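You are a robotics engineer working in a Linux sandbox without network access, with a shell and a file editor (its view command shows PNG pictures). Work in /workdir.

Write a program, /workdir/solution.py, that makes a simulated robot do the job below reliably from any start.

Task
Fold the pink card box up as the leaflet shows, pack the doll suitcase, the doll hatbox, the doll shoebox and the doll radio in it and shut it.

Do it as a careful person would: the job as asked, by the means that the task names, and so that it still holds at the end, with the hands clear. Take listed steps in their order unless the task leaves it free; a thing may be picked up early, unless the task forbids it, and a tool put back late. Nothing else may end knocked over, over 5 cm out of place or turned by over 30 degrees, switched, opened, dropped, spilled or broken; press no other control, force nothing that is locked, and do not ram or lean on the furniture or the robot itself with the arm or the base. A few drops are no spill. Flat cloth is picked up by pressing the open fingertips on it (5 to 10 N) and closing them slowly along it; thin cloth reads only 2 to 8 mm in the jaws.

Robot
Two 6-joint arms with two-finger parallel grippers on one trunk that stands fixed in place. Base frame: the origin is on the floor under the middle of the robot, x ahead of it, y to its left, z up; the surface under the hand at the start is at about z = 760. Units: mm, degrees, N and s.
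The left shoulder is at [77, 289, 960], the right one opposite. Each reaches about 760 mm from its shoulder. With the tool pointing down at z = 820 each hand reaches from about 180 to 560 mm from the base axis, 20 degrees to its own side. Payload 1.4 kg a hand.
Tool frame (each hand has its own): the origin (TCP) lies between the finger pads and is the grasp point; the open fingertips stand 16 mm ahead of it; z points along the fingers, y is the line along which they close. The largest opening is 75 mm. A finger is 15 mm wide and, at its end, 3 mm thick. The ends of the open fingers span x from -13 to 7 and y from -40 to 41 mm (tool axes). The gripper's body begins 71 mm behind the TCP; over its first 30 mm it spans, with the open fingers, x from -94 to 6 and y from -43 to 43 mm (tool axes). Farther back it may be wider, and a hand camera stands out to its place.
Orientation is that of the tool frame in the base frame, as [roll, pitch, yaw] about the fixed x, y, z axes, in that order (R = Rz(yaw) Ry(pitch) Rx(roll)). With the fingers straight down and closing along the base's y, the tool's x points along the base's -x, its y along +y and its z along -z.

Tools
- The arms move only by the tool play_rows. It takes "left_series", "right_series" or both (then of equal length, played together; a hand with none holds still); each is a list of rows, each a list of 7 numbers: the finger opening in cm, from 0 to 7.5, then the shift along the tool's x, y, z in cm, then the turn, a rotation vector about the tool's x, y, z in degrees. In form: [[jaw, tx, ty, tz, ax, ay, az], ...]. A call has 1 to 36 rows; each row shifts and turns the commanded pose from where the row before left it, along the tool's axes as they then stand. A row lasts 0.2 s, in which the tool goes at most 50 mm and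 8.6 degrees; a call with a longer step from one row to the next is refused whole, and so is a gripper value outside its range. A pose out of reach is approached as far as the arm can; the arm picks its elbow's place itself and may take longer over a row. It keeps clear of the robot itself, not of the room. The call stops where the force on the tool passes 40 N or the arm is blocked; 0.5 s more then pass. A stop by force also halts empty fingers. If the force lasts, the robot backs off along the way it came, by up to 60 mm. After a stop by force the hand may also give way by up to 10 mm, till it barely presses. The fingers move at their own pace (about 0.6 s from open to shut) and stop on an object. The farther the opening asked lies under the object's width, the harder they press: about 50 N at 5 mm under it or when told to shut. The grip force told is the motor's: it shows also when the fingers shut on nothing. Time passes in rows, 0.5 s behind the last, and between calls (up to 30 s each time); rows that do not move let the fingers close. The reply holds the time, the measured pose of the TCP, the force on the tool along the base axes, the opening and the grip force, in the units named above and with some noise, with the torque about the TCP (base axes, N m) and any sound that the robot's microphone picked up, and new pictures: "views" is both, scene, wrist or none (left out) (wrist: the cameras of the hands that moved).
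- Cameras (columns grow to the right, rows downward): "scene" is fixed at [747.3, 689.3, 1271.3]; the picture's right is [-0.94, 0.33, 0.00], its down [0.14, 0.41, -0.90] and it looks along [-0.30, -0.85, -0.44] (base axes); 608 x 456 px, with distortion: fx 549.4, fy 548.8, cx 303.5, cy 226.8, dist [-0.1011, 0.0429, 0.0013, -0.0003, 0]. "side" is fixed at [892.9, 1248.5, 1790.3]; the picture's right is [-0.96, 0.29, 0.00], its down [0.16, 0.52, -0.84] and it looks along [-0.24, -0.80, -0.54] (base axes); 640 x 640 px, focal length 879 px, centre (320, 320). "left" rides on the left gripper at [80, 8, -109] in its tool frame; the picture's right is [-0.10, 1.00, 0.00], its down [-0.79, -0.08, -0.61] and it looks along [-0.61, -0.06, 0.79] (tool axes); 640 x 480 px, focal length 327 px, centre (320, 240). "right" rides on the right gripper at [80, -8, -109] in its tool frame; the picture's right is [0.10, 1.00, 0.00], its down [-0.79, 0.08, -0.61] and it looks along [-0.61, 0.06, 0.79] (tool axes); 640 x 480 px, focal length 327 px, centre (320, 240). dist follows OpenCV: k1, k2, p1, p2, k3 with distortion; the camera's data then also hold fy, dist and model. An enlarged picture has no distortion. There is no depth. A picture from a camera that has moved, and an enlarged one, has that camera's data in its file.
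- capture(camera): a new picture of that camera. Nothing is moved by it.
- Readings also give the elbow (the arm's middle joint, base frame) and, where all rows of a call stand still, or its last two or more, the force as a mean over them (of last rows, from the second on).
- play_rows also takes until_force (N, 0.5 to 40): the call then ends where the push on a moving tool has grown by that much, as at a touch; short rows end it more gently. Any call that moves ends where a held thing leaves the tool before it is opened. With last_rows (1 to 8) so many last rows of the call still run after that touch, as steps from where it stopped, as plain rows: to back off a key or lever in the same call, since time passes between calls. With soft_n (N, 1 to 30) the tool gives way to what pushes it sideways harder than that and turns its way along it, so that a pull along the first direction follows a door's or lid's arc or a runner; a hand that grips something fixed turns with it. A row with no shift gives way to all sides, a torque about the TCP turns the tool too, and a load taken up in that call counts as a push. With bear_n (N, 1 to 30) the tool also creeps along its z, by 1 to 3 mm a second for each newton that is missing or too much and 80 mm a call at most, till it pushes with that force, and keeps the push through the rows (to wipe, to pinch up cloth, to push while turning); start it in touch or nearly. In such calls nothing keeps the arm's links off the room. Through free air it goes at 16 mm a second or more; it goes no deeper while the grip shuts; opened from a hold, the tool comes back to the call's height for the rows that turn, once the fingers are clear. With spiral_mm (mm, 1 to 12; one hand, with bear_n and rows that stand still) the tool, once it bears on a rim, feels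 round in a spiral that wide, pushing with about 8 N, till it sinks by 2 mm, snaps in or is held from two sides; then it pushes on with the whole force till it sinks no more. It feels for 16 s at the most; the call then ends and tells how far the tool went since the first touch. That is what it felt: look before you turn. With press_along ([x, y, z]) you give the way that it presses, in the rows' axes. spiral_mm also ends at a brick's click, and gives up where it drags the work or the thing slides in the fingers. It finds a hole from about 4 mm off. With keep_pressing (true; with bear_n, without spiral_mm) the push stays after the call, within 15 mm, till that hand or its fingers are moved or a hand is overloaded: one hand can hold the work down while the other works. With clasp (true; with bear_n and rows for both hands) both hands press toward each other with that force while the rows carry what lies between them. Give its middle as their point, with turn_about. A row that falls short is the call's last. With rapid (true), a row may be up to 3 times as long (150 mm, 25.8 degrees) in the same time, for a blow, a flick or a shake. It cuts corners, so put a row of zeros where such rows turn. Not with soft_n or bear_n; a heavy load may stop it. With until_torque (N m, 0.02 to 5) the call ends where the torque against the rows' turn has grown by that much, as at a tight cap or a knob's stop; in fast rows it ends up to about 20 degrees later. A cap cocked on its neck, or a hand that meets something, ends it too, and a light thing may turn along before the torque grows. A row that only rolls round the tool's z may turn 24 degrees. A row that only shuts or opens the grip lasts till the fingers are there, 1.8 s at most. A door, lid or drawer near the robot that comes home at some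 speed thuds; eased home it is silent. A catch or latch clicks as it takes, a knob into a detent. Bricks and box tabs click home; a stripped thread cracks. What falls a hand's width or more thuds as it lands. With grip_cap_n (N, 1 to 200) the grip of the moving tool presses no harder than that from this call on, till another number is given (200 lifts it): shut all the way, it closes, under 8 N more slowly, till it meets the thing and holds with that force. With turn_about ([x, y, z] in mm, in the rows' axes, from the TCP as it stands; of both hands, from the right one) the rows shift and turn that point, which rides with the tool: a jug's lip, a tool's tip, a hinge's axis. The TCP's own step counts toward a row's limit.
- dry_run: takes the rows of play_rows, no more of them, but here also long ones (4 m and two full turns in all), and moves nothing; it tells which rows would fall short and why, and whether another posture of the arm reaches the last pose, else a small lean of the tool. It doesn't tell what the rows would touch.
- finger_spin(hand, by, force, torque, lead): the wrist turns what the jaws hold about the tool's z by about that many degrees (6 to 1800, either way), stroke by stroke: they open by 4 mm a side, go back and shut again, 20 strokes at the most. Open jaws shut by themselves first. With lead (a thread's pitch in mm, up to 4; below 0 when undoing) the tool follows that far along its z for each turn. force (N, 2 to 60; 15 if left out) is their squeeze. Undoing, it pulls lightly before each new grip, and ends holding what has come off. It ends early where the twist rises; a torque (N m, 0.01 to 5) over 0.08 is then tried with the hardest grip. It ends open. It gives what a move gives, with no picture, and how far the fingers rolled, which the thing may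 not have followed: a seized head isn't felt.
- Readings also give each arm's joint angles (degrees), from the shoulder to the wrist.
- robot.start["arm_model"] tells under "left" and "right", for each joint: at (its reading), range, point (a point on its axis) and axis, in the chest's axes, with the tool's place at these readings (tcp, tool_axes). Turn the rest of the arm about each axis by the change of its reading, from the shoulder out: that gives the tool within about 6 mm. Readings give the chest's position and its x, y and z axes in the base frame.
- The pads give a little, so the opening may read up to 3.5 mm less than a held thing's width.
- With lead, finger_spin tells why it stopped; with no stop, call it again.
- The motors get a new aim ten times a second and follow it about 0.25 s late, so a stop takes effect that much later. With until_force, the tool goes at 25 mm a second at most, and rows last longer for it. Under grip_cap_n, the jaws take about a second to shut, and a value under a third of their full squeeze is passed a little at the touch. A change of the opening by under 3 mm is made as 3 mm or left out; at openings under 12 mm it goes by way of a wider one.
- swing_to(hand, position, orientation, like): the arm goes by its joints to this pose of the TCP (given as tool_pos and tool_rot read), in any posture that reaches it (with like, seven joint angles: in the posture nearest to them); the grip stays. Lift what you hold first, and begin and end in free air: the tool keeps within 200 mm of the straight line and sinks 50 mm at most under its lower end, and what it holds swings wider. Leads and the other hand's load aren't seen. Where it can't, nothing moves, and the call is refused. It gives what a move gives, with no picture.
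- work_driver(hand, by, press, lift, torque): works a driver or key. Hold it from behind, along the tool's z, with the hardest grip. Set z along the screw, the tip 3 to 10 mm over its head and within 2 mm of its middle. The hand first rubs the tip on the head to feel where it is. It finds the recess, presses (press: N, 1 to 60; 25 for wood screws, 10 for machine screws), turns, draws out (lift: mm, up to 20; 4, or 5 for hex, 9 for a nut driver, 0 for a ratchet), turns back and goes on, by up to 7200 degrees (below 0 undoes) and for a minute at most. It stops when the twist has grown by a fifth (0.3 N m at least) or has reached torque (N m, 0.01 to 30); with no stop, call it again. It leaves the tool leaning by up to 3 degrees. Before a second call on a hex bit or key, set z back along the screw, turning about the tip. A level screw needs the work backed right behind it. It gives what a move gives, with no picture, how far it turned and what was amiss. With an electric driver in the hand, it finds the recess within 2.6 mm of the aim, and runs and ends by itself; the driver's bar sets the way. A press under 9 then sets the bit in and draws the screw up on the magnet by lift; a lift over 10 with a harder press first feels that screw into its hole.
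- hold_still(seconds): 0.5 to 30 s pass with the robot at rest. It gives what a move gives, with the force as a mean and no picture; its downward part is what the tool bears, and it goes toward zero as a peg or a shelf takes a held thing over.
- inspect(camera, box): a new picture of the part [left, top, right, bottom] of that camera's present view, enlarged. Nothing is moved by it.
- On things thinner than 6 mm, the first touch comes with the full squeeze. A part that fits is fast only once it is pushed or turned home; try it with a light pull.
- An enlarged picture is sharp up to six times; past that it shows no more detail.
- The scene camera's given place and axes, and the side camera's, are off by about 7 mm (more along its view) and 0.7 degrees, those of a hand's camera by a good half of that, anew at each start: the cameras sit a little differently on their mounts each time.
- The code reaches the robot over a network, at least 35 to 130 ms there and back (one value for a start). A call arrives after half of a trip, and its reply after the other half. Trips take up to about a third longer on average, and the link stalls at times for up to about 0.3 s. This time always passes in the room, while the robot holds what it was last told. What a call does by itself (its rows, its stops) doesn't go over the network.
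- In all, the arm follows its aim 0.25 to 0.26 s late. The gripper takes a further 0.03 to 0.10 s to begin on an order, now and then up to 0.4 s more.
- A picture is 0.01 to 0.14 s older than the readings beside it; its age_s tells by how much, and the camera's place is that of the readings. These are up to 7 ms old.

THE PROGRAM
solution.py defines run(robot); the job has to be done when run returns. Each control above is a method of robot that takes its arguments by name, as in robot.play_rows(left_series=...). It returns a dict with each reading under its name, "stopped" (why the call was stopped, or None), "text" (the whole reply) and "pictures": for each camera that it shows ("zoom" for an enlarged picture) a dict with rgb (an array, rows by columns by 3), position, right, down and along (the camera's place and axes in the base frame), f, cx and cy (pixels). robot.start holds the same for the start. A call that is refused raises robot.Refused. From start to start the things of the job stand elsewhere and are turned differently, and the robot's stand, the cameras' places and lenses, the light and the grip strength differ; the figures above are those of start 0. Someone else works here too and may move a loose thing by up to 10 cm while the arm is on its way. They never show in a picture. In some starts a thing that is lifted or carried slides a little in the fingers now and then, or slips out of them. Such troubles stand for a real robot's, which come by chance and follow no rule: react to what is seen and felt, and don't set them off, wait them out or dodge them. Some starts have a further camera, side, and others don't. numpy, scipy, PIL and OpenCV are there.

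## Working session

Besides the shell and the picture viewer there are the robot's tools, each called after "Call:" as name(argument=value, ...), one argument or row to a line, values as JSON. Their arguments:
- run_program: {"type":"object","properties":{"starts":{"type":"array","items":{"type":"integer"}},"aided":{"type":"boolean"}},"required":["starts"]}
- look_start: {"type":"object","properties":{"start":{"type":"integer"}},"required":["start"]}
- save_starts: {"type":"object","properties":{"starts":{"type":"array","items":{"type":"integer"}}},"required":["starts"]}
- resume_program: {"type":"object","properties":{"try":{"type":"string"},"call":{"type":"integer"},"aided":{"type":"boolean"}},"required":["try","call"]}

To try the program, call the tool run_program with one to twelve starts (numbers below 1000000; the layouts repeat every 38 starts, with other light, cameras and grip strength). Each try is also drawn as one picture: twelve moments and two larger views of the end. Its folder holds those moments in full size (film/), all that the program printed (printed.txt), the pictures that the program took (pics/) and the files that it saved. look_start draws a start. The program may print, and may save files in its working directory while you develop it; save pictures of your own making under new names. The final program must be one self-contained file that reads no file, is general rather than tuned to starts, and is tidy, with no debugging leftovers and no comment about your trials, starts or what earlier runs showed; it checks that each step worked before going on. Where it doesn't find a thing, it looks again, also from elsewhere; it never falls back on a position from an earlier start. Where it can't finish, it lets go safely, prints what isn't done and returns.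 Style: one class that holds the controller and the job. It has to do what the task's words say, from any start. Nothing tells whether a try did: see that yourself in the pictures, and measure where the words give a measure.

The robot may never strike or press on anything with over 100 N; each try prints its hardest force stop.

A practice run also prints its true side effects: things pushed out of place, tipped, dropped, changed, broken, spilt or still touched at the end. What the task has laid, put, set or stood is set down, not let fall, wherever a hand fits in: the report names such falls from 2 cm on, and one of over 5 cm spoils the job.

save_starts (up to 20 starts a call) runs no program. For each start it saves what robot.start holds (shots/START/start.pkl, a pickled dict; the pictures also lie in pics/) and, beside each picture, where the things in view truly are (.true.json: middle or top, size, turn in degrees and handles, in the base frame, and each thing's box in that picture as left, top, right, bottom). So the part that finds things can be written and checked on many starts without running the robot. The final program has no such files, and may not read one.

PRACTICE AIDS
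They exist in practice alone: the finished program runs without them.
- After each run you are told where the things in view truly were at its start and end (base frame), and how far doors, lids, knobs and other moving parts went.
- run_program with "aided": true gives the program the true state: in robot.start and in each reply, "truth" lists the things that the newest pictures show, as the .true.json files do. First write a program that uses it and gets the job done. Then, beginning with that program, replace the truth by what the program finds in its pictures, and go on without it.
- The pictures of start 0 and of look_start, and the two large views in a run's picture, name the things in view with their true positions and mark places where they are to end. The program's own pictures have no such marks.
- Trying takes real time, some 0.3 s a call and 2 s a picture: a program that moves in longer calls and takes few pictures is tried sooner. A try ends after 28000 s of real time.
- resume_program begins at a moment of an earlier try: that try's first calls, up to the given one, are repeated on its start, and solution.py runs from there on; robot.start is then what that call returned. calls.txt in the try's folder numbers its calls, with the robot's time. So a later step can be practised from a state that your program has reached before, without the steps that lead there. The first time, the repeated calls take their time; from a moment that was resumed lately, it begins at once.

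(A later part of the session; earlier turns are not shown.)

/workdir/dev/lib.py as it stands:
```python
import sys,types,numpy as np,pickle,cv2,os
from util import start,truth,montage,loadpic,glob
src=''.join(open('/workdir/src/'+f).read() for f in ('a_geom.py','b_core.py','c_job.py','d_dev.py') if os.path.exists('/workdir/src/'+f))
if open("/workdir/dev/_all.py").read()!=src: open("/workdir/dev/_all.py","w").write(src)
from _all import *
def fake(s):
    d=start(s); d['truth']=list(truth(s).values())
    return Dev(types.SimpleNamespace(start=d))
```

Call:
run_program(
  starts=[25,34,3,0,9,33],
  aided=true,
)

```text
start 25: the program ran to its end; ended at 680 s after 366 calls; force stops 0; side effects: none; picture: runs/064_start25/film.png
truly, at the start (base frame, mm): pink card box middle [397.0, -119.0, 761.0], turned -125.0 degrees; doll suitcase middle [655.0, 205.0, 773.0], turned 163.0 degrees; pink card box inside top [399.0, -120.0, 763.0], turned -125.0 degrees; doll hatbox middle [569.0, 235.0, 773.0], turned 159.0 degrees; doll shoebox middle [624.0, 125.0, 773.0], turned 152.0 degrees; doll radio middle [539.0, 158.0, 772.0], turned 165.0 degrees; pink card box inner wall middle [275.0, -32.0, 761.0], turned to 0.0 degrees (shut 90.0, open 0.0); pink card box wall top middle [297.0, -48.0, 761.0], turned to -0.0 degrees (shut 90.0, open 0.0); pink card box front wall middle [319.0, -64.0, 761.0], turned to -0.0 degrees (shut 90.0, open 0.0); pink card box right front ear middle [248.0, -161.0, 761.0], turned to -0.0 degrees (shut 90.0, open 0.0); pink card box right side middle [328.0, -217.0, 761.0], turned to 0.0 degrees (shut 90.0, open 0.0); pink card box left front ear middle [387.0, 36.0, 761.0], turned to -0.0 degrees (shut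 90.0, open 0.0); pink card box left side middle [467.0, -20.0, 761.0], turned to 0.0 degrees (shut 90.0, open 0.0); pink card box back wall middle [476.0, -174.0, 761.0], turned to -0.0 degrees (shut 90.0, open 0.0); pink card box right back ear middle [406.0, -272.0, 761.0], turned to 0.0 degrees (shut 90.0, open 0.0); small white tray middle [597.0, 180.0, 765.0], turned 159.0 degrees
truly, at the end (base frame, mm): pink card box middle [379.0, -71.0, 762.0], turned -137.0 degrees; doll suitcase middle [655.0, 205.0, 773.0], turned 163.0 degrees; pink card box inside top [381.0, -72.0, 763.0], turned -137.0 degrees; doll hatbox middle [569.0, 235.0, 773.0], turned 159.0 degrees; doll shoebox middle [624.0, 125.0, 773.0], turned 152.0 degrees; doll radio middle [539.0, 158.0, 772.0], turned 165.0 degrees; red dress doll right leg middle [345.0, -404.0, 858.0], turned to 66.0 degrees (shut 0.0, open 90.0); red dress doll head middle [359.0, -458.0, 870.0], turned to 0.3 degrees (shut 0.0, open 50.0); red dress doll middle [355.0, -438.0, 858.0], turned -141.0 degrees; toy swing middle [353.0, -424.0, 865.0], turned -125.0 degrees; red dress doll left leg middle [349.0, -403.0, 837.0], turned to 25.0 degrees (shut 0.0, open 90.0); swing seat middle [351.0, -413.0, 829.0], turned to 5.1 degrees (shut 0.0, open 45.0); pink card box right back ear middle [374.0, -167.0, 785.0], turned to 94.0 degrees (shut 90.0, open 0.0); pink card box right lid wing middle [428.0, -285.0, 762.0], turned to 0.1 degrees (shut 90.0, open 0.0); pink card box right side middle [309.0, -137.0, 786.0], turned to 91.5 degrees (shut 90.0, open 0.0); doll shoe middle [143.0, -466.0, 773.0], turned -135.0 degrees
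truly, parts that move: pink card box inner wall turns from 90 (shut) to 0 (open) degrees: 0 at the start, 0 to 109.1 on the way, 97.7 at the end; pink card box wall top turns from 90 (shut) to 0 (open) degrees: -0 at the start, -0 to 98.3 on the way, 81.3 at the end; pink card box front wall turns from 90 (shut) to 0 (open) degrees: -0 at the start, -0.1 to 91.2 on the way, 89.5 at the end; pink card box right front ear turns from 90 (shut) to 0 (open) degrees: -0 at the start, -78.9 to 172 on the way, 89.6 at the end; pink card box right side turns from 90 (shut) to 0 (open) degrees: 0 at the start, 0 to 161.7 on the way, 91.5 at the end; pink card box left front ear turns from 90 (shut) to 0 (open) degrees: -0 at the start, -78.9 to 172 on the way, 89.6 at the end; pink card box left side turns from 90 (shut) to 0 (open) degrees: 0 at the start, 0 to 161.3 on the way, 91 at the end; pink card box back wall turns from 90 (shut) to 0 (open) degrees: -0 at the start, -1 to 2.1 on the way, -0 at the end
the right arm was stopped: out of reach
the right arm was stopped: out of reach
the right arm was stopped: out of reach
the right arm was stopped: out of reach
the left arm was stopped: out of reach
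the left arm was stopped: out of reach
the left arm was stopped: out of reach
the left arm was stopped: stopped in row 13 (left hand): the arm was blocked (hand on something outside); the commanded pose is now the measured one
the left arm was stopped: out of reach
not done: wingL, wingR, flap, back, suitcase, hatbox, shoebox, radio, lid
t=680 real 989 cpu 71

start 34: the program ran to its end; ended at 701 s after 392 calls; force stops 0; side effects: none; picture: runs/064_start34/film.png
truly, at the start (base frame, mm): pink card box middle [370.0, -38.0, 761.0], turned -139.0 degrees; doll suitcase middle [594.0, 218.0, 773.0], turned -151.0 degrees; pink card box inside top [371.0, -39.0, 763.0], turned -139.0 degrees; doll hatbox middle [512.0, 175.0, 773.0], turned -155.0 degrees; doll shoebox middle [631.0, 140.0, 773.0], turned -162.0 degrees; doll radio middle [547.0, 101.0, 772.0], turned -149.0 degrees; pink card box right side middle [279.0, -118.0, 761.0], turned to 0.0 degrees (shut 90.0, open 0.0); pink card box right back ear middle [342.0, -189.0, 761.0], turned to 0.0 degrees (shut 90.0, open 0.0); pink card box right front ear middle [215.0, -44.0, 761.0], turned to -0.0 degrees (shut 90.0, open 0.0); pink card box left front ear middle [396.0, 115.0, 761.0], turned to -0.0 degrees (shut 90.0, open 0.0); pink card box back wall middle [433.0, -110.0, 761.0], turned to -0.0 degrees (shut 90.0, open 0.0); pink card box front wall middle [306.0, 34.0, 761.0], turned to -0.0 degrees (shut 90.0, open 0.0); pink card box inner wall middle [270.0, 75.0, 761.0], turned to -0.0 degrees (shut 90.0, open 0.0); pink card box wall top middle [288.0, 55.0, 761.0], turned to -0.0 degrees (shut 90.0, open 0.0); pink card box right lid wing middle [412.0,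 -253.0, 761.0], turned to 0.0 degrees (shut 90.0, open 0.0); pink card box lid middle [493.0, -178.0, 761.0], turned to -0.0 degrees (shut 90.0, open 0.0)
truly, at the end (base frame, mm): pink card box middle [371.0, -97.0, 762.0], turned -135.0 degrees; doll suitcase middle [594.0, 218.0, 773.0], turned -151.0 degrees; pink card box inside top [372.0, -98.0, 763.0], turned -135.0 degrees; doll hatbox middle [512.0, 175.0, 773.0], turned -155.0 degrees; doll shoebox middle [631.0, 140.0, 773.0], turned -162.0 degrees; doll radio middle [547.0, 101.0, 772.0], turned -149.0 degrees; red dress doll right leg middle [345.0, -404.0, 858.0], turned to 66.0 degrees (shut 0.0, open 90.0); red dress doll head middle [359.0, -458.0, 870.0], turned to 0.3 degrees (shut 0.0, open 50.0); red dress doll middle [355.0, -438.0, 858.0], turned -141.0 degrees; toy swing middle [353.0, -424.0, 865.0], turned -125.0 degrees; red dress doll left leg middle [349.0, -403.0, 837.0], turned to 25.0 degrees (shut 0.0, open 90.0); swing seat middle [351.0, -413.0, 829.0], turned to 5.1 degrees (shut 0.0, open 45.0); pink card box right back ear middle [369.0, -193.0, 785.0], turned to 92.3 degrees (shut 90.0, open 0.0); pink card box right side middle [302.0, -164.0, 786.0], turned to 90.5 degrees (shut 90.0, open 0.0); pink card box right lid wing middle [425.0, -309.0, 762.0], turned to 0.0 degrees (shut 90.0, open 0.0); doll shoe middle [143.0, -466.0, 773.0], turned -135.0 degrees
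truly, parts that move: pink card box right side turns from 90 (shut) to 0 (open) degrees: 0 at the start, 0 to 159.2 on the way, 90.5 at the end; pink card box right back ear turns from 90 (shut) to 0 (open) degrees: 0 at the start, -64 to 172 on the way, 92.3 at the end; pink card box right front ear turns from 90 (shut) to 0 (open) degrees: -0 at the start, -72.8 to 162.7 on the way, 88.7 at the end; pink card box left front ear turns from 90 (shut) to 0 (open) degrees: -0 at the start, -78.9 to 172 on the way, 88.7 at the end; pink card box back wall turns from 90 (shut) to 0 (open) degrees: -0 at the start, -1 to 8.8 on the way, 0 at the end; pink card box front wall turns from 90 (shut) to 0 (open) degrees: -0 at the start, -0.1 to 91.5 on the way, 12.8 at the end; pink card box inner wall turns from 90 (shut) to 0 (open) degrees: -0 at the start, -0 to 101.3 on the way, 52.4 at the end; pink card box wall top turns from 90 (shut) to 0 (open) degrees: -0 at the start, -0 to 97.3 on the way, 45.7 at the end
the right arm was stopped: out of reach
the right arm was stopped: out of reach
the right arm was stopped: out of reach
the right arm was stopped: out of reach
the right arm was stopped: out of reach
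the inner did not come right
not done: inner, tabs, wingL, wingR, flap, back, suitcase, hatbox, shoebox, radio, lid
t=701 real 1032 cpu 44

start 3: the program ran to its end; ended at 317 s after 169 calls; force stops 0; side effects: none; picture: runs/064_start3/film.png
truly, at the start (base frame, mm): pink card box middle [504.0, -202.0, 761.0], turned -94.0 degrees; doll suitcase middle [458.0, 75.0, 773.0], turned 60.0 degrees; pink card box inside top [506.0, -202.0, 763.0], turned -94.0 degrees; doll hatbox middle [506.0, 153.0, 773.0], turned 56.0 degrees; doll shoebox middle [387.0, 123.0, 773.0], turned 49.0 degrees; doll radio middle [438.0, 199.0, 772.0], turned 62.0 degrees; pink card box wall top middle [381.0, -193.0, 761.0], turned to -0.0 degrees (shut 90.0, open 0.0); pink card box inner wall middle [355.0, -191.0, 761.0], turned to 0.0 degrees (shut 90.0, open 0.0); pink card box front wall middle [409.0, -195.0, 761.0], turned to -0.0 degrees (shut 90.0, open 0.0); pink card box right front ear middle [398.0, -315.0, 761.0], turned to -0.0 degrees (shut 90.0, open 0.0); pink card box left front ear middle [416.0, -74.0, 761.0], turned to -0.0 degrees (shut 90.0, open 0.0); pink card box right side middle [495.0, -322.0, 761.0], turned to 0.0 degrees (shut 90.0, open 0.0); small white tray middle [447.0, 138.0, 765.0], turned 56.0 degrees; pink card box left side middle [513.0, -82.0, 761.0], turned to 0.0 degrees (shut 90.0, open 0.0); pink card box back wall middle [600.0, -209.0, 761.0], turned to -0.0 degrees (shut 90.0, open 0.0); pink card box right back ear middle [590.0, -329.0, 761.0], turned to 0.0 degrees (shut 90.0, open 0.0)
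truly, at the end (base frame, mm): pink card box middle [505.0, -197.0, 762.0], turned -96.0 degrees; doll suitcase middle [458.0, 75.0, 773.0], turned 60.0 degrees; pink card box inside top [507.0, -197.0, 763.0], turned -96.0 degrees; doll hatbox middle [506.0, 153.0, 773.0], turned 56.0 degrees; doll shoebox middle [387.0, 123.0, 773.0], turned 49.0 degrees; doll radio middle [438.0, 199.0, 772.0], turned 62.0 degrees; pink card box right front ear middle [404.0, -305.0, 784.0], turned to -41.0 degrees (shut 90.0, open 0.0); pink card box right side middle [495.0, -294.0, 786.0], turned to 86.0 degrees (shut 90.0, open 0.0); pink card box inner wall middle [356.0, -182.0, 762.0], turned to -0.0 degrees (shut 90.0, open 0.0); pink card box wall top middle [382.0, -185.0, 762.0], turned to -0.0 degrees (shut 90.0, open 0.0); pink card box front wall middle [410.0, -187.0, 762.0], turned to 0.0 degrees (shut 90.0, open 0.0); small white tray middle [447.0, 138.0, 765.0], turned 56.0 degrees; pink card box right back ear middle [582.0, -321.0, 784.0], turned to -41.0 degrees (shut 90.0, open 0.0)
truly, parts that move: pink card box wall top turns from 90 (shut) to 0 (open) degrees: -0 at the start, -0 to -0 on the way, -0 at the end; pink card box inner wall turns from 90 (shut) to 0 (open) degrees: 0 at the start, 0 to 0 on the way, -0 at the end; pink card box front wall turns from 90 (shut) to 0 (open) degrees: -0 at the start, -0 to -0 on the way, 0 at the end; pink card box right front ear turns from 90 (shut) to 0 (open) degrees: -0 at the start, -78.9 to -0 on the way, -41 at the end; pink card box left front ear turns from 90 (shut) to 0 (open) degrees: -0 at the start, -0 to -0 on the way, 0 at the end; pink card box right side turns from 90 (shut) to 0 (open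) degrees: 0 at the start, 0 to 161.4 on the way, 86 at the end; pink card box left side turns from 90 (shut) to 0 (open) degrees: 0 at the start, 0 to 30.6 on the way, 8.8 at the end; pink card box back wall turns from 90 (shut) to 0 (open) degrees: -0 at the start, -0 to -0 on the way, 0 at the end
the left arm was stopped: out of reach
the sideL did not come right
not done: sideL, rearL, rearR, earL, earR, front, inner, tabs, wingL, wingR, flap, back, suitcase, hatbox, shoebox, radio, lid
t=317 real 450 cpu 23

start 0: the program ran to its end; ended at 425 s after 269 calls; force stops 1, the hardest at 50 N; side effects: none; picture: runs/064_start0/film.png
truly, at the start (base frame, mm): pink card box middle [411.0, -192.0, 762.0], turned -137.0 degrees; doll suitcase middle [576.0, 14.0, 773.0], turned 33.0 degrees; pink card box inside top [412.0, -194.0, 763.0], turned -137.0 degrees; doll hatbox middle [655.0, 62.0, 773.0], turned 29.0 degrees; doll shoebox middle [535.0, 89.0, 773.0], turned 22.0 degrees; doll radio middle [615.0, 134.0, 772.0], turned 35.0 degrees; pink card box right side middle [323.0, -275.0, 762.0], turned to 0.0 degrees (shut 90.0, open 0.0); pink card box right front ear middle [256.0, -203.0, 762.0], turned to 0.0 degrees (shut 90.0, open 0.0); pink card box front wall middle [345.0, -122.0, 761.0], turned to -0.0 degrees (shut 90.0, open 0.0); pink card box wall top middle [327.0, -102.0, 761.0], turned to 0.0 degrees (shut 90.0, open 0.0); pink card box inner wall middle [308.0, -83.0, 761.0], turned to 0.0 degrees (shut 90.0, open 0.0); pink card box right back ear middle [388.0, -344.0, 762.0], turned to 0.0 degrees (shut 90.0, open 0.0); pink card box back wall middle [476.0, -262.0, 761.0], turned to -0.0 degrees (shut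 90.0, open 0.0); pink card box left front ear middle [432.0, -39.0, 761.0], turned to -0.0 degrees (shut 90.0, open 0.0); pink card box left side middle [499.0, -110.0, 761.0], turned to 0.0 degrees (shut 90.0, open 0.0); pink card box right lid wing middle [459.0, -406.0, 761.0], turned to 0.0 degrees (shut 90.0, open 0.0)
truly, at the end (base frame, mm): pink card box middle [356.0, -252.0, 762.0], turned -128.0 degrees; doll suitcase middle [576.0, 14.0, 773.0], turned 33.0 degrees; pink card box inside top [357.0, -254.0, 763.0], turned -128.0 degrees; doll hatbox middle [655.0, 62.0, 773.0], turned 29.0 degrees; doll shoebox middle [535.0, 89.0, 773.0], turned 22.0 degrees; doll radio middle [615.0, 134.0, 772.0], turned 35.0 degrees; pink card box right side middle [295.0, -330.0, 786.0], turned to 84.3 degrees (shut 90.0, open 0.0); red dress doll right leg middle [345.0, -545.0, 858.0], turned to 66.0 degrees (shut 0.0, open 90.0); pink card box right back ear middle [353.0, -399.0, 784.0], turned to -42.5 degrees (shut 90.0, open 0.0); pink card box right front ear middle [212.0, -290.0, 783.0], turned to -42.2 degrees (shut 90.0, open 0.0); red dress doll left leg middle [349.0, -544.0, 837.0], turned to 25.0 degrees (shut 0.0, open 90.0); red dress doll middle [355.0, -579.0, 858.0], turned -141.0 degrees; toy swing middle [353.0, -565.0, 865.0], turned -125.0 degrees; red dress doll head middle [359.0, -599.0, 870.0], turned to 0.3 degrees (shut 0.0, open 50.0); swing seat middle [351.0, -554.0, 829.0], turned to 5.1 degrees (shut 0.0, open 45.0); pink card box back wall middle [431.0, -312.0, 762.0], turned to 0.0 degrees (shut 90.0, open 0.0)
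truly, parts that move: pink card box right side turns from 90 (shut) to 0 (open) degrees: 0 at the start, 0 to 161.7 on the way, 84.3 at the end; pink card box right front ear turns from 90 (shut) to 0 (open) degrees: 0 at the start, -78.9 to 0 on the way, -42.2 at the end; pink card box front wall turns from 90 (shut) to 0 (open) degrees: -0 at the start, -0 to 0.1 on the way, 0.1 at the end; pink card box wall top turns from 90 (shut) to 0 (open) degrees: 0 at the start, -0.1 to 0 on the way, -0.1 at the end; pink card box inner wall turns from 90 (shut) to 0 (open) degrees: 0 at the start, 0 to 0 on the way, -0 at the end; pink card box right back ear turns from 90 (shut) to 0 (open) degrees: 0 at the start, -78.9 to 0 on the way, -42.5 at the end; pink card box back wall turns from 90 (shut) to 0 (open) degrees: -0 at the start, -0 to -0 on the way, 0 at the end; pink card box left front ear turns from 90 (shut) to 0 (open) degrees: -0 at the start, -0.1 to -0 on the way, -0.1 at the end
the left arm was stopped: out of reach
the left arm was stopped: out of reach
the left arm was stopped: out of reach
the left arm was stopped: out of reach
the left arm was stopped: out of reach
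the left arm was stopped: out of reach
the left arm was stopped: out of reach
the left arm was stopped: out of reach
the left arm was stopped: out of reach
not done: sideL, rearL, rearR, earL, earR, front, inner, tabs, wingL, wingR, flap, back, suitcase, hatbox, shoebox, radio, lid
t=425 real 613 cpu 32

start 9: the program ran to its end; ended at 373 s after 194 calls; force stops 0; side effects: none; picture: runs/064_start9/film.png
truly, at the start (base frame, mm): pink card box middle [283.0, -105.0, 761.0], turned -130.0 degrees; doll suitcase middle [558.0, 211.0, 773.0], turned -136.0 degrees; pink card box inside top [284.0, -106.0, 763.0], turned -130.0 degrees; doll hatbox middle [491.0, 149.0, 773.0], turned -140.0 degrees; doll shoebox middle [614.0, 145.0, 773.0], turned -147.0 degrees; doll radio middle [543.0, 86.0, 772.0], turned -134.0 degrees; pink card box back wall middle [356.0, -166.0, 761.0], turned to -0.0 degrees (shut 90.0, open 0.0); pink card box left side middle [361.0, -12.0, 761.0], turned to 0.0 degrees (shut 90.0, open 0.0); pink card box left back ear middle [433.0, -73.0, 761.0], turned to 0.0 degrees (shut 90.0, open 0.0); pink card box front wall middle [210.0, -43.0, 761.0], turned to -0.0 degrees (shut 90.0, open 0.0); pink card box wall top middle [189.0, -25.0, 761.0], turned to -0.0 degrees (shut 90.0, open 0.0); pink card box right side middle [205.0, -197.0, 761.0], turned to 0.0 degrees (shut 90.0, open 0.0); pink card box left front ear middle [286.0, 50.0, 761.0], turned to -0.0 degrees (shut 90.0, open 0.0); pink card box right back ear middle [278.0, -258.0, 761.0], turned to 0.0 degrees (shut 90.0, open 0.0); pink card box lid middle [426.0, -224.0, 761.0], turned to -0.0 degrees (shut 90.0, open 0.0); pink card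 box inner wall middle [168.0, -8.0, 761.0], turned to -0.0 degrees (shut 90.0, open 0.0)
truly, at the end (base frame, mm): pink card box middle [284.0, -104.0, 762.0], turned -130.0 degrees; doll suitcase middle [558.0, 211.0, 773.0], turned -136.0 degrees; pink card box inside top [285.0, -106.0, 763.0], turned -130.0 degrees; doll hatbox middle [491.0, 149.0, 773.0], turned -140.0 degrees; doll shoebox middle [614.0, 145.0, 773.0], turned -147.0 degrees; doll radio middle [543.0, 86.0, 772.0], turned -134.0 degrees; red dress doll right leg middle [310.0, -439.0, 858.0], turned to 66.0 degrees (shut 0.0, open 90.0); red dress doll head middle [323.0, -493.0, 870.0], turned to 0.3 degrees (shut 0.0, open 50.0); red dress doll middle [320.0, -473.0, 858.0], turned -141.0 degrees; red dress doll left leg middle [314.0, -438.0, 837.0], turned to 25.0 degrees (shut 0.0, open 90.0); toy swing middle [318.0, -459.0, 865.0], turned -125.0 degrees; swing seat middle [315.0, -448.0, 829.0], turned to 5.1 degrees (shut 0.0, open 45.0); pink card box right back ear middle [281.0, -253.0, 778.0], turned to 22.9 degrees (shut 90.0, open 0.0); pink card box right lid wing middle [359.0, -310.0, 762.0], turned to 0.0 degrees (shut 90.0, open 0.0); pink card box right side middle [207.0, -196.0, 768.0], turned to 16.6 degrees (shut 90.0, open 0.0); pink card box lid middle [427.0, -224.0, 762.0], turned to 0.1 degrees (shut 90.0, open 0.0)
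truly, parts that move: pink card box back wall turns from 90 (shut) to 0 (open) degrees: -0 at the start, -0.1 to 0.2 on the way, -0 at the end; pink card box left side turns from 90 (shut) to 0 (open) degrees: 0 at the start, 0 to 10.5 on the way, 10.5 at the end; pink card box left back ear turns from 90 (shut) to 0 (open) degrees: 0 at the start, 0 to 17.7 on the way, 17.7 at the end; pink card box front wall turns from 90 (shut) to 0 (open) degrees: -0 at the start, -0.2 to -0 on the way, 0 at the end; pink card box wall top turns from 90 (shut) to 0 (open) degrees: -0 at the start, -0 to -0 on the way, -0 at the end; pink card box right side turns from 90 (shut) to 0 (open) degrees: 0 at the start, 0 to 18 on the way, 16.6 at the end; pink card box left front ear turns from 90 (shut) to 0 (open) degrees: -0 at the start, -0 to -0 on the way, -0 at the end; pink card box right back ear turns from 90 (shut) to 0 (open) degrees: 0 at the start, 0 to 22.9 on the way, 22.9 at the end
the sideL did not come right
not done: sideL, sideR, rearL, rearR, earL, earR, front, inner, tabs, wingL, wingR, flap, back, suitcase, hatbox, shoebox, radio, lid
t=373 real 494 cpu 25

start 33: the program ran to its end; ended at 624 s after 384 calls; force stops 0; side effects: none; picture: runs/064_start33/film.png
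truly, at the start (base frame, mm): pink card box middle [340.0, -101.0, 761.0], turned -162.0 degrees; doll suitcase middle [494.0, 196.0, 773.0], turned -100.0 degrees; pink card box inside top [341.0, -102.0, 763.0], turned -162.0 degrees; doll hatbox middle [475.0, 107.0, 773.0], turned -104.0 degrees; doll shoebox middle [577.0, 175.0, 773.0], turned -111.0 degrees; doll radio middle [554.0, 86.0, 772.0], turned -98.0 degrees; pink card box right side middle [226.0, -138.0, 761.0], turned to 0.0 degrees (shut 90.0, open 0.0); pink card box back wall middle [370.0, -192.0, 761.0], turned to -0.0 degrees (shut 90.0, open 0.0); pink card box front wall middle [311.0, -10.0, 761.0], turned to -0.0 degrees (shut 90.0, open 0.0); pink card box wall top middle [303.0, 16.0, 761.0], turned to -0.0 degrees (shut 90.0, open 0.0); pink card box right back ear middle [255.0, -228.0, 761.0], turned to 0.0 degrees (shut 90.0, open 0.0); pink card box right front ear middle [196.0, -45.0, 761.0], turned to -0.0 degrees (shut 90.0, open 0.0); pink card box left side middle [455.0, -64.0, 761.0], turned to 0.0 degrees (shut 90.0, open 0.0); pink card box inner wall middle [294.0, 42.0, 761.0], turned to 0.0 degrees (shut 90.0, open 0.0); pink card box left back ear middle [484.0, -155.0, 761.0], turned to 0.0 degrees (shut 90.0, open 0.0); pink card box left front ear middle [425.0, 29.0, 761.0], turned to -0.0 degrees (shut 90.0, open 0.0)
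truly, at the end (base frame, mm): pink card box middle [335.0, -41.0, 762.0], turned -141.0 degrees; doll suitcase middle [494.0, 196.0, 773.0], turned -100.0 degrees; pink card box inside top [336.0, -42.0, 763.0], turned -141.0 degrees; doll hatbox middle [475.0, 107.0, 773.0], turned -104.0 degrees; doll shoebox middle [577.0, 175.0, 773.0], turned -111.0 degrees; doll radio middle [554.0, 86.0, 772.0], turned -98.0 degrees; red dress doll right leg middle [274.0, -474.0, 858.0], turned to 66.0 degrees (shut 0.0, open 90.0); red dress doll head middle [288.0, -529.0, 870.0], turned to 0.3 degrees (shut 0.0, open 50.0); red dress doll left leg middle [278.0, -474.0, 837.0], turned to 25.0 degrees (shut 0.0, open 90.0); toy swing middle [282.0, -495.0, 865.0], turned -125.0 degrees; red dress doll left arm middle [269.0, -514.0, 849.0], turned to 44.2 degrees (shut 0.0, open 170.0); swing seat middle [280.0, -483.0, 829.0], turned to 5.1 degrees (shut 0.0, open 45.0); pink card box right lid wing middle [369.0, -257.0, 762.0], turned to 0.1 degrees (shut 90.0, open 0.0); pink card box right back ear middle [323.0, -137.0, 785.0], turned to 91.8 degrees (shut 90.0, open 0.0); pink card box right side middle [260.0, -102.0, 786.0], turned to 90.0 degrees (shut 90.0, open 0.0); pink card box lid middle [452.0, -186.0, 761.0], turned to 0.0 degrees (shut 90.0, open 0.0)
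truly, parts that move: pink card box right side turns from 90 (shut) to 0 (open) degrees: 0 at the start, 0 to 153 on the way, 90 at the end; pink card box back wall turns from 90 (shut) to 0 (open) degrees: -0 at the start, -1 to 2.2 on the way, -0 at the end; pink card box front wall turns from 90 (shut) to 0 (open) degrees: -0 at the start, -0 to 90.8 on the way, 89.5 at the end; pink card box wall top turns from 90 (shut) to 0 (open) degrees: -0 at the start, -0 to 97.3 on the way, 80.9 at the end; pink card box right back ear turns from 90 (shut) to 0 (open) degrees: 0 at the start, -43.2 to 172 on the way, 91.8 at the end; pink card box right front ear turns from 90 (shut) to 0 (open) degrees: -0 at the start, -52.6 to 172 on the way, 89.6 at the end; pink card box left side turns from 90 (shut) to 0 (open) degrees: 0 at the start, 0 to 161.5 on the way, 90.4 at the end; pink card box inner wall turns from 90 (shut) to 0 (open) degrees: 0 at the start, 0 to 110.3 on the way, 98.1 at the end
the left arm was stopped: stopped in row 13 (left hand): the arm was blocked (hand on something outside); the commanded pose is now the measured one
the left arm was stopped: out of reach
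the left arm was stopped: stopped in row 13 (left hand): the arm was blocked (hand on something outside); the commanded pose is now the measured one
the left arm was stopped: stopped in row 13 (left hand): the arm was blocked (hand on something outside); the commanded pose is now the measured one
the left arm was stopped: stopped in row 13 (left hand): the arm was blocked (hand on something outside); the commanded pose is now the measured one
the left arm was stopped: stopped in row 13 (left hand): the arm was blocked (hand on something outside); the commanded pose is now the measured one
the left arm was stopped: stopped in row 13 (left hand): the arm was blocked (hand on something outside); the commanded pose is now the measured one
the left arm was stopped: stopped in row 13 (left hand): the arm was blocked; the commanded pose is now the measured one
the left arm was stopped: stopped in row 13 (left hand): the arm was blocked (hand on something outside); the commanded pose is now the measured one
not done: wingL, wingR, flap, back, suitcase, hatbox, shoebox, radio, lid
t=624 real 858 cpu 47
```

```bash
cd /workdir/dev; python lg.py 064
```

```text
064_start0 sideL@41=0 !(the left arm was stopped: out of reach) sideL@62=3 !(the left arm was stopped: out of reach) sideL@81=0 !(the left arm was stopped: out of reach) sideL@99=0 !(the left arm was stopped: out of reach) sideL@119=0 !(the left arm was stopped: out of reach) sideL@138=0 sideR@154=84 sideL@187=0 !(the left arm was stopped: out of reach) !STOP sideL@210=0 !(the left arm was stopped: out of reach) sideL@229=0 !(the left arm was stopped: out of reach) sideL@248=0 !(the left arm was stopped: out of reach) t 416
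064_start25 sideL@40=86 sideR@71=83 rearL@104=4 rearR@120=96 earL@136=93 earR@152=93 rearL@168=95 front@184=0 !(the right arm was stopped: out of reach) front@204=0 !(the right arm was stopped: out of reach) front@216=0 !(the right arm was stopped: out of reach) front@233=0 !(the right arm was stopped: out of reach) front@244=0 !(the left arm was stopped: out of reach) >4@261 !(the left arm was stopped: out of reach) >3@269 !(the left arm was stopped: out of reach) >3@275 front@289=8 inner@308=98 wingR@336 !(the left arm was stopped: stopped in row) wingR@355 !(the left arm was stopped: out of reach) t 668
064_start3 sideL@40=19 !(the left arm was stopped: out of reach) sideL@61=10 sideR@78=86 sideL@110=9 sideL@130=9 sideL@146=9 t 309
064_start33 sideL@39=85 sideR@70=87 rearL@104=94 rearR@120=92 earL@136=93 >3@152 earR@169=93 front@183=8 inner@203=98 wingR@233 !(the left arm was stopped: stopped in row) wingR@253 !(the left arm was stopped: out of reach) wingR@263 !(the left arm was stopped: stopped in row) wingR@280 !(the left arm was stopped: stopped in row) wingR@297 !(the left arm was stopped: stopped in row) wingR@314 !(the left arm was stopped: stopped in row) wingR@331 !(the left arm was stopped: stopped in row) wingR@348 !(the left arm was stopped: stopped in row) wingR@365 !(the left arm was stopped: stopped in row) t 615
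064_start34 sideL@40=14 !(the right arm was stopped: out of reach) sideL@69=14 !(the right arm was stopped: out of reach) sideL@79=14 !(the right arm was stopped: out of reach) sideL@96=14 !(the right arm was stopped: out of reach) sideL@108=14 !(the right arm was stopped: out of reach) sideL@113=87 sideR@133=85 rearL@166=94 rearR@183=93 earL@201=96 earR@216=89 earL@231=93 front@247=7 inner@267=58 inner@300=58 inner@329=52 inner@358=52 t 692
064_start9 sideL@40 sideR@58=9 sideL@77 sideR@93=10 sideL@112=8 sideR@131=12 sideL@149=8 sideR@168=17 t 363
```

```bash
cd /workdir/dev; grep -h -A0 '!!' ../runs/064_start*/log.txt | sed 's/^ *!! [0-9]* //' | sed 's/[0-9]\+/N/g' | cut -c1-260 | sort | uniq -c | sort -rn | head -20; python lg.py 064 0 41 62; python lg.py 064 3 40 78
```

```text
     42 --
      9 ['left hand out of reach, approached as far as the arm can: row N (row N: the arm would meet the other arm; short by N.N mm and N.N ']
      8 ['stopped in row N (left hand): the arm was blocked (hand on something outside); the commanded pose is now the measured one']
      6 ["right hand out of reach, approached as far as the arm can: row N (row N: the arm would meet the robot's body; short by N.N mm and "]
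      4 ['left hand out of reach, approached as far as the arm can: row N (row N: the arm would meet the other arm; short by N.N mm and N.N']
      2 ['right hand out of reach, approached as far as the arm can: row N (row N: joint N at its end (N is at the shoulder); short by N.N ']
      2 ['heard: click, click']
      2 ["right hand out of reach, approached as far as the arm can: row N (row N: the arm would meet the robot's body; short by N.N mm a"]
      1 ['stopped in row N (right hand): the force on the tool passed its limit at N N (the readings are from after the stop) (hand on the ']
      1 ['stopped in row N (left hand): the arm was blocked; the commanded pose is now the measured one']
      1 ['stopped in row N (left hand): the arm was blocked (arm near the other arm); the commanded pose is now the measured one']
      1 ['right hand out of reach, approached as far as the arm can: row N (row N: joint N at its end (N is at the shoulder); short by N.N']
      1 ['left hand out of reach, approached as far as the arm can: row N (row N: the arm is stretched; short by N.N mm and N.N degrees)']
      1 ['left hand out of reach, approached as far as the arm can: row N (row N: joint N at its end (N is at the shoulder); short by N.N mm']
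      1 ['left hand out of reach, approached as far as the arm can: row N (row N: joint N at its end (N is at the shoulder); short by N.N m']
      1 ["right hand out of reach, approached as far as the arm can: row N (row N: the arm would meet the robot's body; short by N.N mm an"]
      1 ["left hand out of reach, approached as far as the arm can: row N (row N: the arm would meet the robot's body; short by N.N mm and N"]
      1 ["left hand out of reach, approached as far as the arm can: row N (row N: the arm would meet the robot's body; short by N.N mm and "]
      1 ["left hand out of reach, approached as far as the arm can: row N (row N: the arm would meet the robot's body; short by N.N mm an"]
 STEP sideL
 chose left q [41 66 50 34 80 -2] lean 29 at [-122 -16 20] hold (([47, -3, 19]), 13) 1s
 look 1 box off [-1 0 0] rearL=2 box [411 -192 -137]
 48 r pin tip [50 -11 2] err [4 -2 0] F [6 -1 29] w 0
 49 l break_crease tip [-151 -15 2] err [-1 -1 3] F [0 2 0] w 60
 50 l break_crease tip [-136 -13 0] err [15 2 -1] F [-10 2 3] w 61
 51 l break_crease tip [-134 -12 12] err [0 1 2] F [-11 4 -1] w 61 sideL=12
 52 l break_crease tip [-33 -23 19] err [100 -10 2] F [1 5 -1] w 60 sideL=0
 !! 53 ['left hand out of reach, approached as far as the arm can: row 1 (row 1: the arm would meet the other arm; short by 5 mm and 1 ']
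 53 l break_crease tip [-4 -31 23] err [0 0 0] F [-1 6 -1] w 60
TROUBLE the left arm was stopped: out of reach
 54 l withdraw tip [22 -30 39] err [0 0 0] F [1 2 0] w 60
 !! 56 ['stopped in row 1 (left hand): the arm was blocked (arm near the other arm); the commanded pose is now the measured one']
 56 l withdraw tip [22 -30 41] err [0 0 0] F [-1 0 0] w 75
 57 r withdraw tip [47 -6 4] err [0 2 0] F [0 0 0] w 0
 58 r withdraw tip [68 5 70] err [16 11 -18] F [2 3 -8] w 0
 look 2 box off [0 0 0]
 STEP sideL
 chose left q [41 62 60 22 80 -1] lean 35 at [-122 -3 20] hold (([47 , -9, 19]), 3) 1s
 look 3 box off [0 -1 0]
 STEP sideL
 chose left q [44 56 74 18 104 38] lean 35 at [-122 -32 20] hold (([46, -25, 19]), 11) 3s
 look 1 box off [0 1 0] box [504 -202 -94]
 47 r pin tip [47 -24 -3] err [0 -1 -5] F [4 1 25] w 0
 48 l break_crease tip [-148 -29 7] err [2 -1 8] F [-2 -1 4] w 60
 49 l break_crease tip [-136 -31 9] err [11 -2 2] F [-10 0 1] w 61
 50 l break_crease tip [-135 -30 16] err [0 0 -4] F [-12 0 -3] w 61 sideL=5
 51 l break_crease tip [-135 -30 21] err [-2 0 -5] F [-13 0 -4] w 61 sideL=12
 52 l break_crease tip [-133 -31 25] err [-3 0 -9] F [-11 3 -1] w 61 sideL=16
 53 l break_crease tip [-129 -32 34] err [-3 -1 -5] F [-14 -2 1] w 61 sideL=31
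 54 l break_crease tip [-33 -59 59] err [87 -28 14] F [-1 -4 1] w 60 sideL=19
 !! 55 ['left hand out of reach, approached as far as the arm can: row 2 (row 2: the arm would meet the other arm; short by 15 mm and 2']
 55 l break_crease tip [8 -71 73] err [0 0 0] F [-2 0 -1] w 60
TROUBLE the left arm was stopped: out of reach
 56 r withdraw tip [45 -29 5] err [0 -1 6] F [0 0 0] w 0
 57 r withdraw tip [47 -24 89] err [-1 0 0] F [-1 -1 -1] w 0
 look 2 box off [0 0 0]
 STEP sideL
 chose left q [43 57 70 20 103 37] lean 35 at [-122 -22 20] hold (([32, -32, 19]), 15) 1s
 look 3 box off [0 1 1] sideL=15 box [504 -196 -96]
 68 r pin tip [33 -30 -3] err [1 0 -5] F [4 1 24] w 0
 69 r pin tip [35 -29 -2] err [3 0 -4] F [-1 1 21] w 0
 70 l fold_flat tip [-128 -24 9] err [14 -5 9] F [1 -2 7] w 60 sideL=-0
 71 l fold_flat tip [-52 -38 21] err [35 -19 -12] F [-4 -5 1] w 30 sideL=10
 72 l squash tip [-49 -49 8] err [16 -10 -6] F [-1 1 11] w 30
 73 l squash tip [-48 -51 6] err [14 -2 0] F [-1 2 15] w 30
 74 l fold_flat tip [-128 -24 57] err [8 -5 -10] F [0 -1 -2] w 30
 look 4 box off [0 0 1]
 STEP sideR
 chose right q [-6 53 74 50 80 -2] lean 8 at [122 -3 19] hold (([-45, 8, 18]), 28) 0s
```

```bash
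cd /workdir/dev; python lg.py 064 9 40 112 | grep -v "box off"; python lk.py 064 3 3 t
```

```text
 STEP sideL
 chose right q [0 14 142 21 87 41] lean 5 at [-121 3 18] hold (([37, -3, 16]), 44) 0s
 47 l pin tip [24 6 -6] err [-2 11 -8] F [3 4 27] w 0
 48 r break_crease tip [-151 -1 2] err [-2 1 4] F [0 1 10] w 60
 49 r break_crease tip [-135 -4 2] err [16 -4 0] F [-8 0 0] w 61
 50 r break_crease tip [-133 -5 13] err [1 0 1] F [-12 2 0] w 61 sideR=8 rearR=10
 51 r break_crease tip [-131 -4 20] err [1 0 1] F [-14 1 0] w 61 sideR=14 rearR=17
 52 r break_crease tip [-129 -4 25] err [-1 1 -2] F [-12 1 0] w 61 sideR=18 rearR=20
 53 r break_crease tip [-87 -19 41] err [37 -14 8] F [0 0 0] w 60 sideR=9 rearR=5 rearL=1
 54 r break_crease tip [-155 -2 50] err [-2 0 0] F [0 0 0] w 60
 STEP sideR
 chose left q [44 65 52 47 86 1] lean 19 at [121 15 19] hold (([-26, 4, 18]), 31) 1s
 59 l unpin tip [25 -6 35] err [-1 -1 0] F [-1 0 0] w 0
 67 r pin tip [-26 5 0] err [-6 4 -2] F [-7 0 29] w 0
 68 r pin tip [-27 5 1] err [-6 4 -1] F [-3 2 25] w 0
 69 l fold_flat tip [141 17 8] err [-2 0 8] F [0 -1 3] w 60 rearL=0
 70 l fold_flat tip [57 22 22] err [-31 6 -12] F [0 4 0] w 30
 71 l squash tip [50 32 8] err [-15 10 -7] F [0 2 8] w 30
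 72 l squash tip [49 33 7] err [-14 1 1] F [2 -1 15] w 30
 73 l fold_flat tip [135 17 67] err [-2 0 -1] F [0 -1 0] w 30
 STEP sideL
 chose right q [0 14 142 21 86 41] lean 6 at [-121 4 18] hold (([29, 16, 15]), 47) 0s
 78 r unpin tip [-20 1 34] err [0 0 -1] F [0 0 -2] w 0
 85 l pin tip [25 13 -8] err [-2 8 -10] F [4 2 26] w 0
 86 r break_crease tip [-152 0 2] err [-2 1 3] F [-2 -1 8] w 60
 87 r break_crease tip [-133 -5 3] err [19 -5 1] F [-12 1 1] w 61
 88 r break_crease tip [-64 -37 35] err [68 -32 22] F [1 0 -2] w 60 sideR=10 rearR=17 rearL=1
 89 r break_crease tip [-157 0 49] err [-3 1 -1] F [1 -1 1] w 60
 STEP sideR
 chose left q [42 65 51 46 84 1] lean 21 at [122 8 20] hold (([-48 , 0, 19]), 14) 1s
 94 l unpin tip [25 6 33] err [-2 1 -2] F [0 -3 -2] w 0
102 r pin tip [-50 -4 4] err [-2 -2 2] F [-6 0 30] w 0
103 r pin tip [-52 -4 4] err [-4 -2 2] F [1 1 25] w 0
104 l fold_flat tip [140 9 6] err [-3 0 6] F [1 0 5] w 60
105 l fold_flat tip [59 19 22] err [-28 10 -11] F [0 -1 1] w 30 sideL=8 rearL=14
106 l squash tip [51 28 8] err [-15 9 -8] F [1 -3 8] w 30
107 l squash tip [51 29 7] err [-12 1 0] F [1 -1 15] w 30
108 l fold_flat tip [136 14 62] err [-1 4 -6] F [-1 1 -2] w 30
 STEP sideL
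 chose right q [0 16 140 23 87 41] lean 4 at [-121 2 18] hold (([61, 2, 20]), 31) 0s
['confirm', 'arrange'] [] true [ 0.  0.  0. -0. -0. -0. -0.  0.  0.  0. -0. 15.  0.  0.  0.] sd [2.1 2.2 0.2]
left [ 0.3 -0.5  0.4  1.3  1.6 -0.   2.  -3.2  2.4 -0.4  0.2 -0.1 -4.4 -6.9 -2.2  0.  -0.4]
right [ 0.1  0.2 -0.5  3.9  1.9  2.3  3.4 -0.7  3.3  0.2  0.3 -0.1  3.8 -1.3 -3.6 -0.  -0.2]
```

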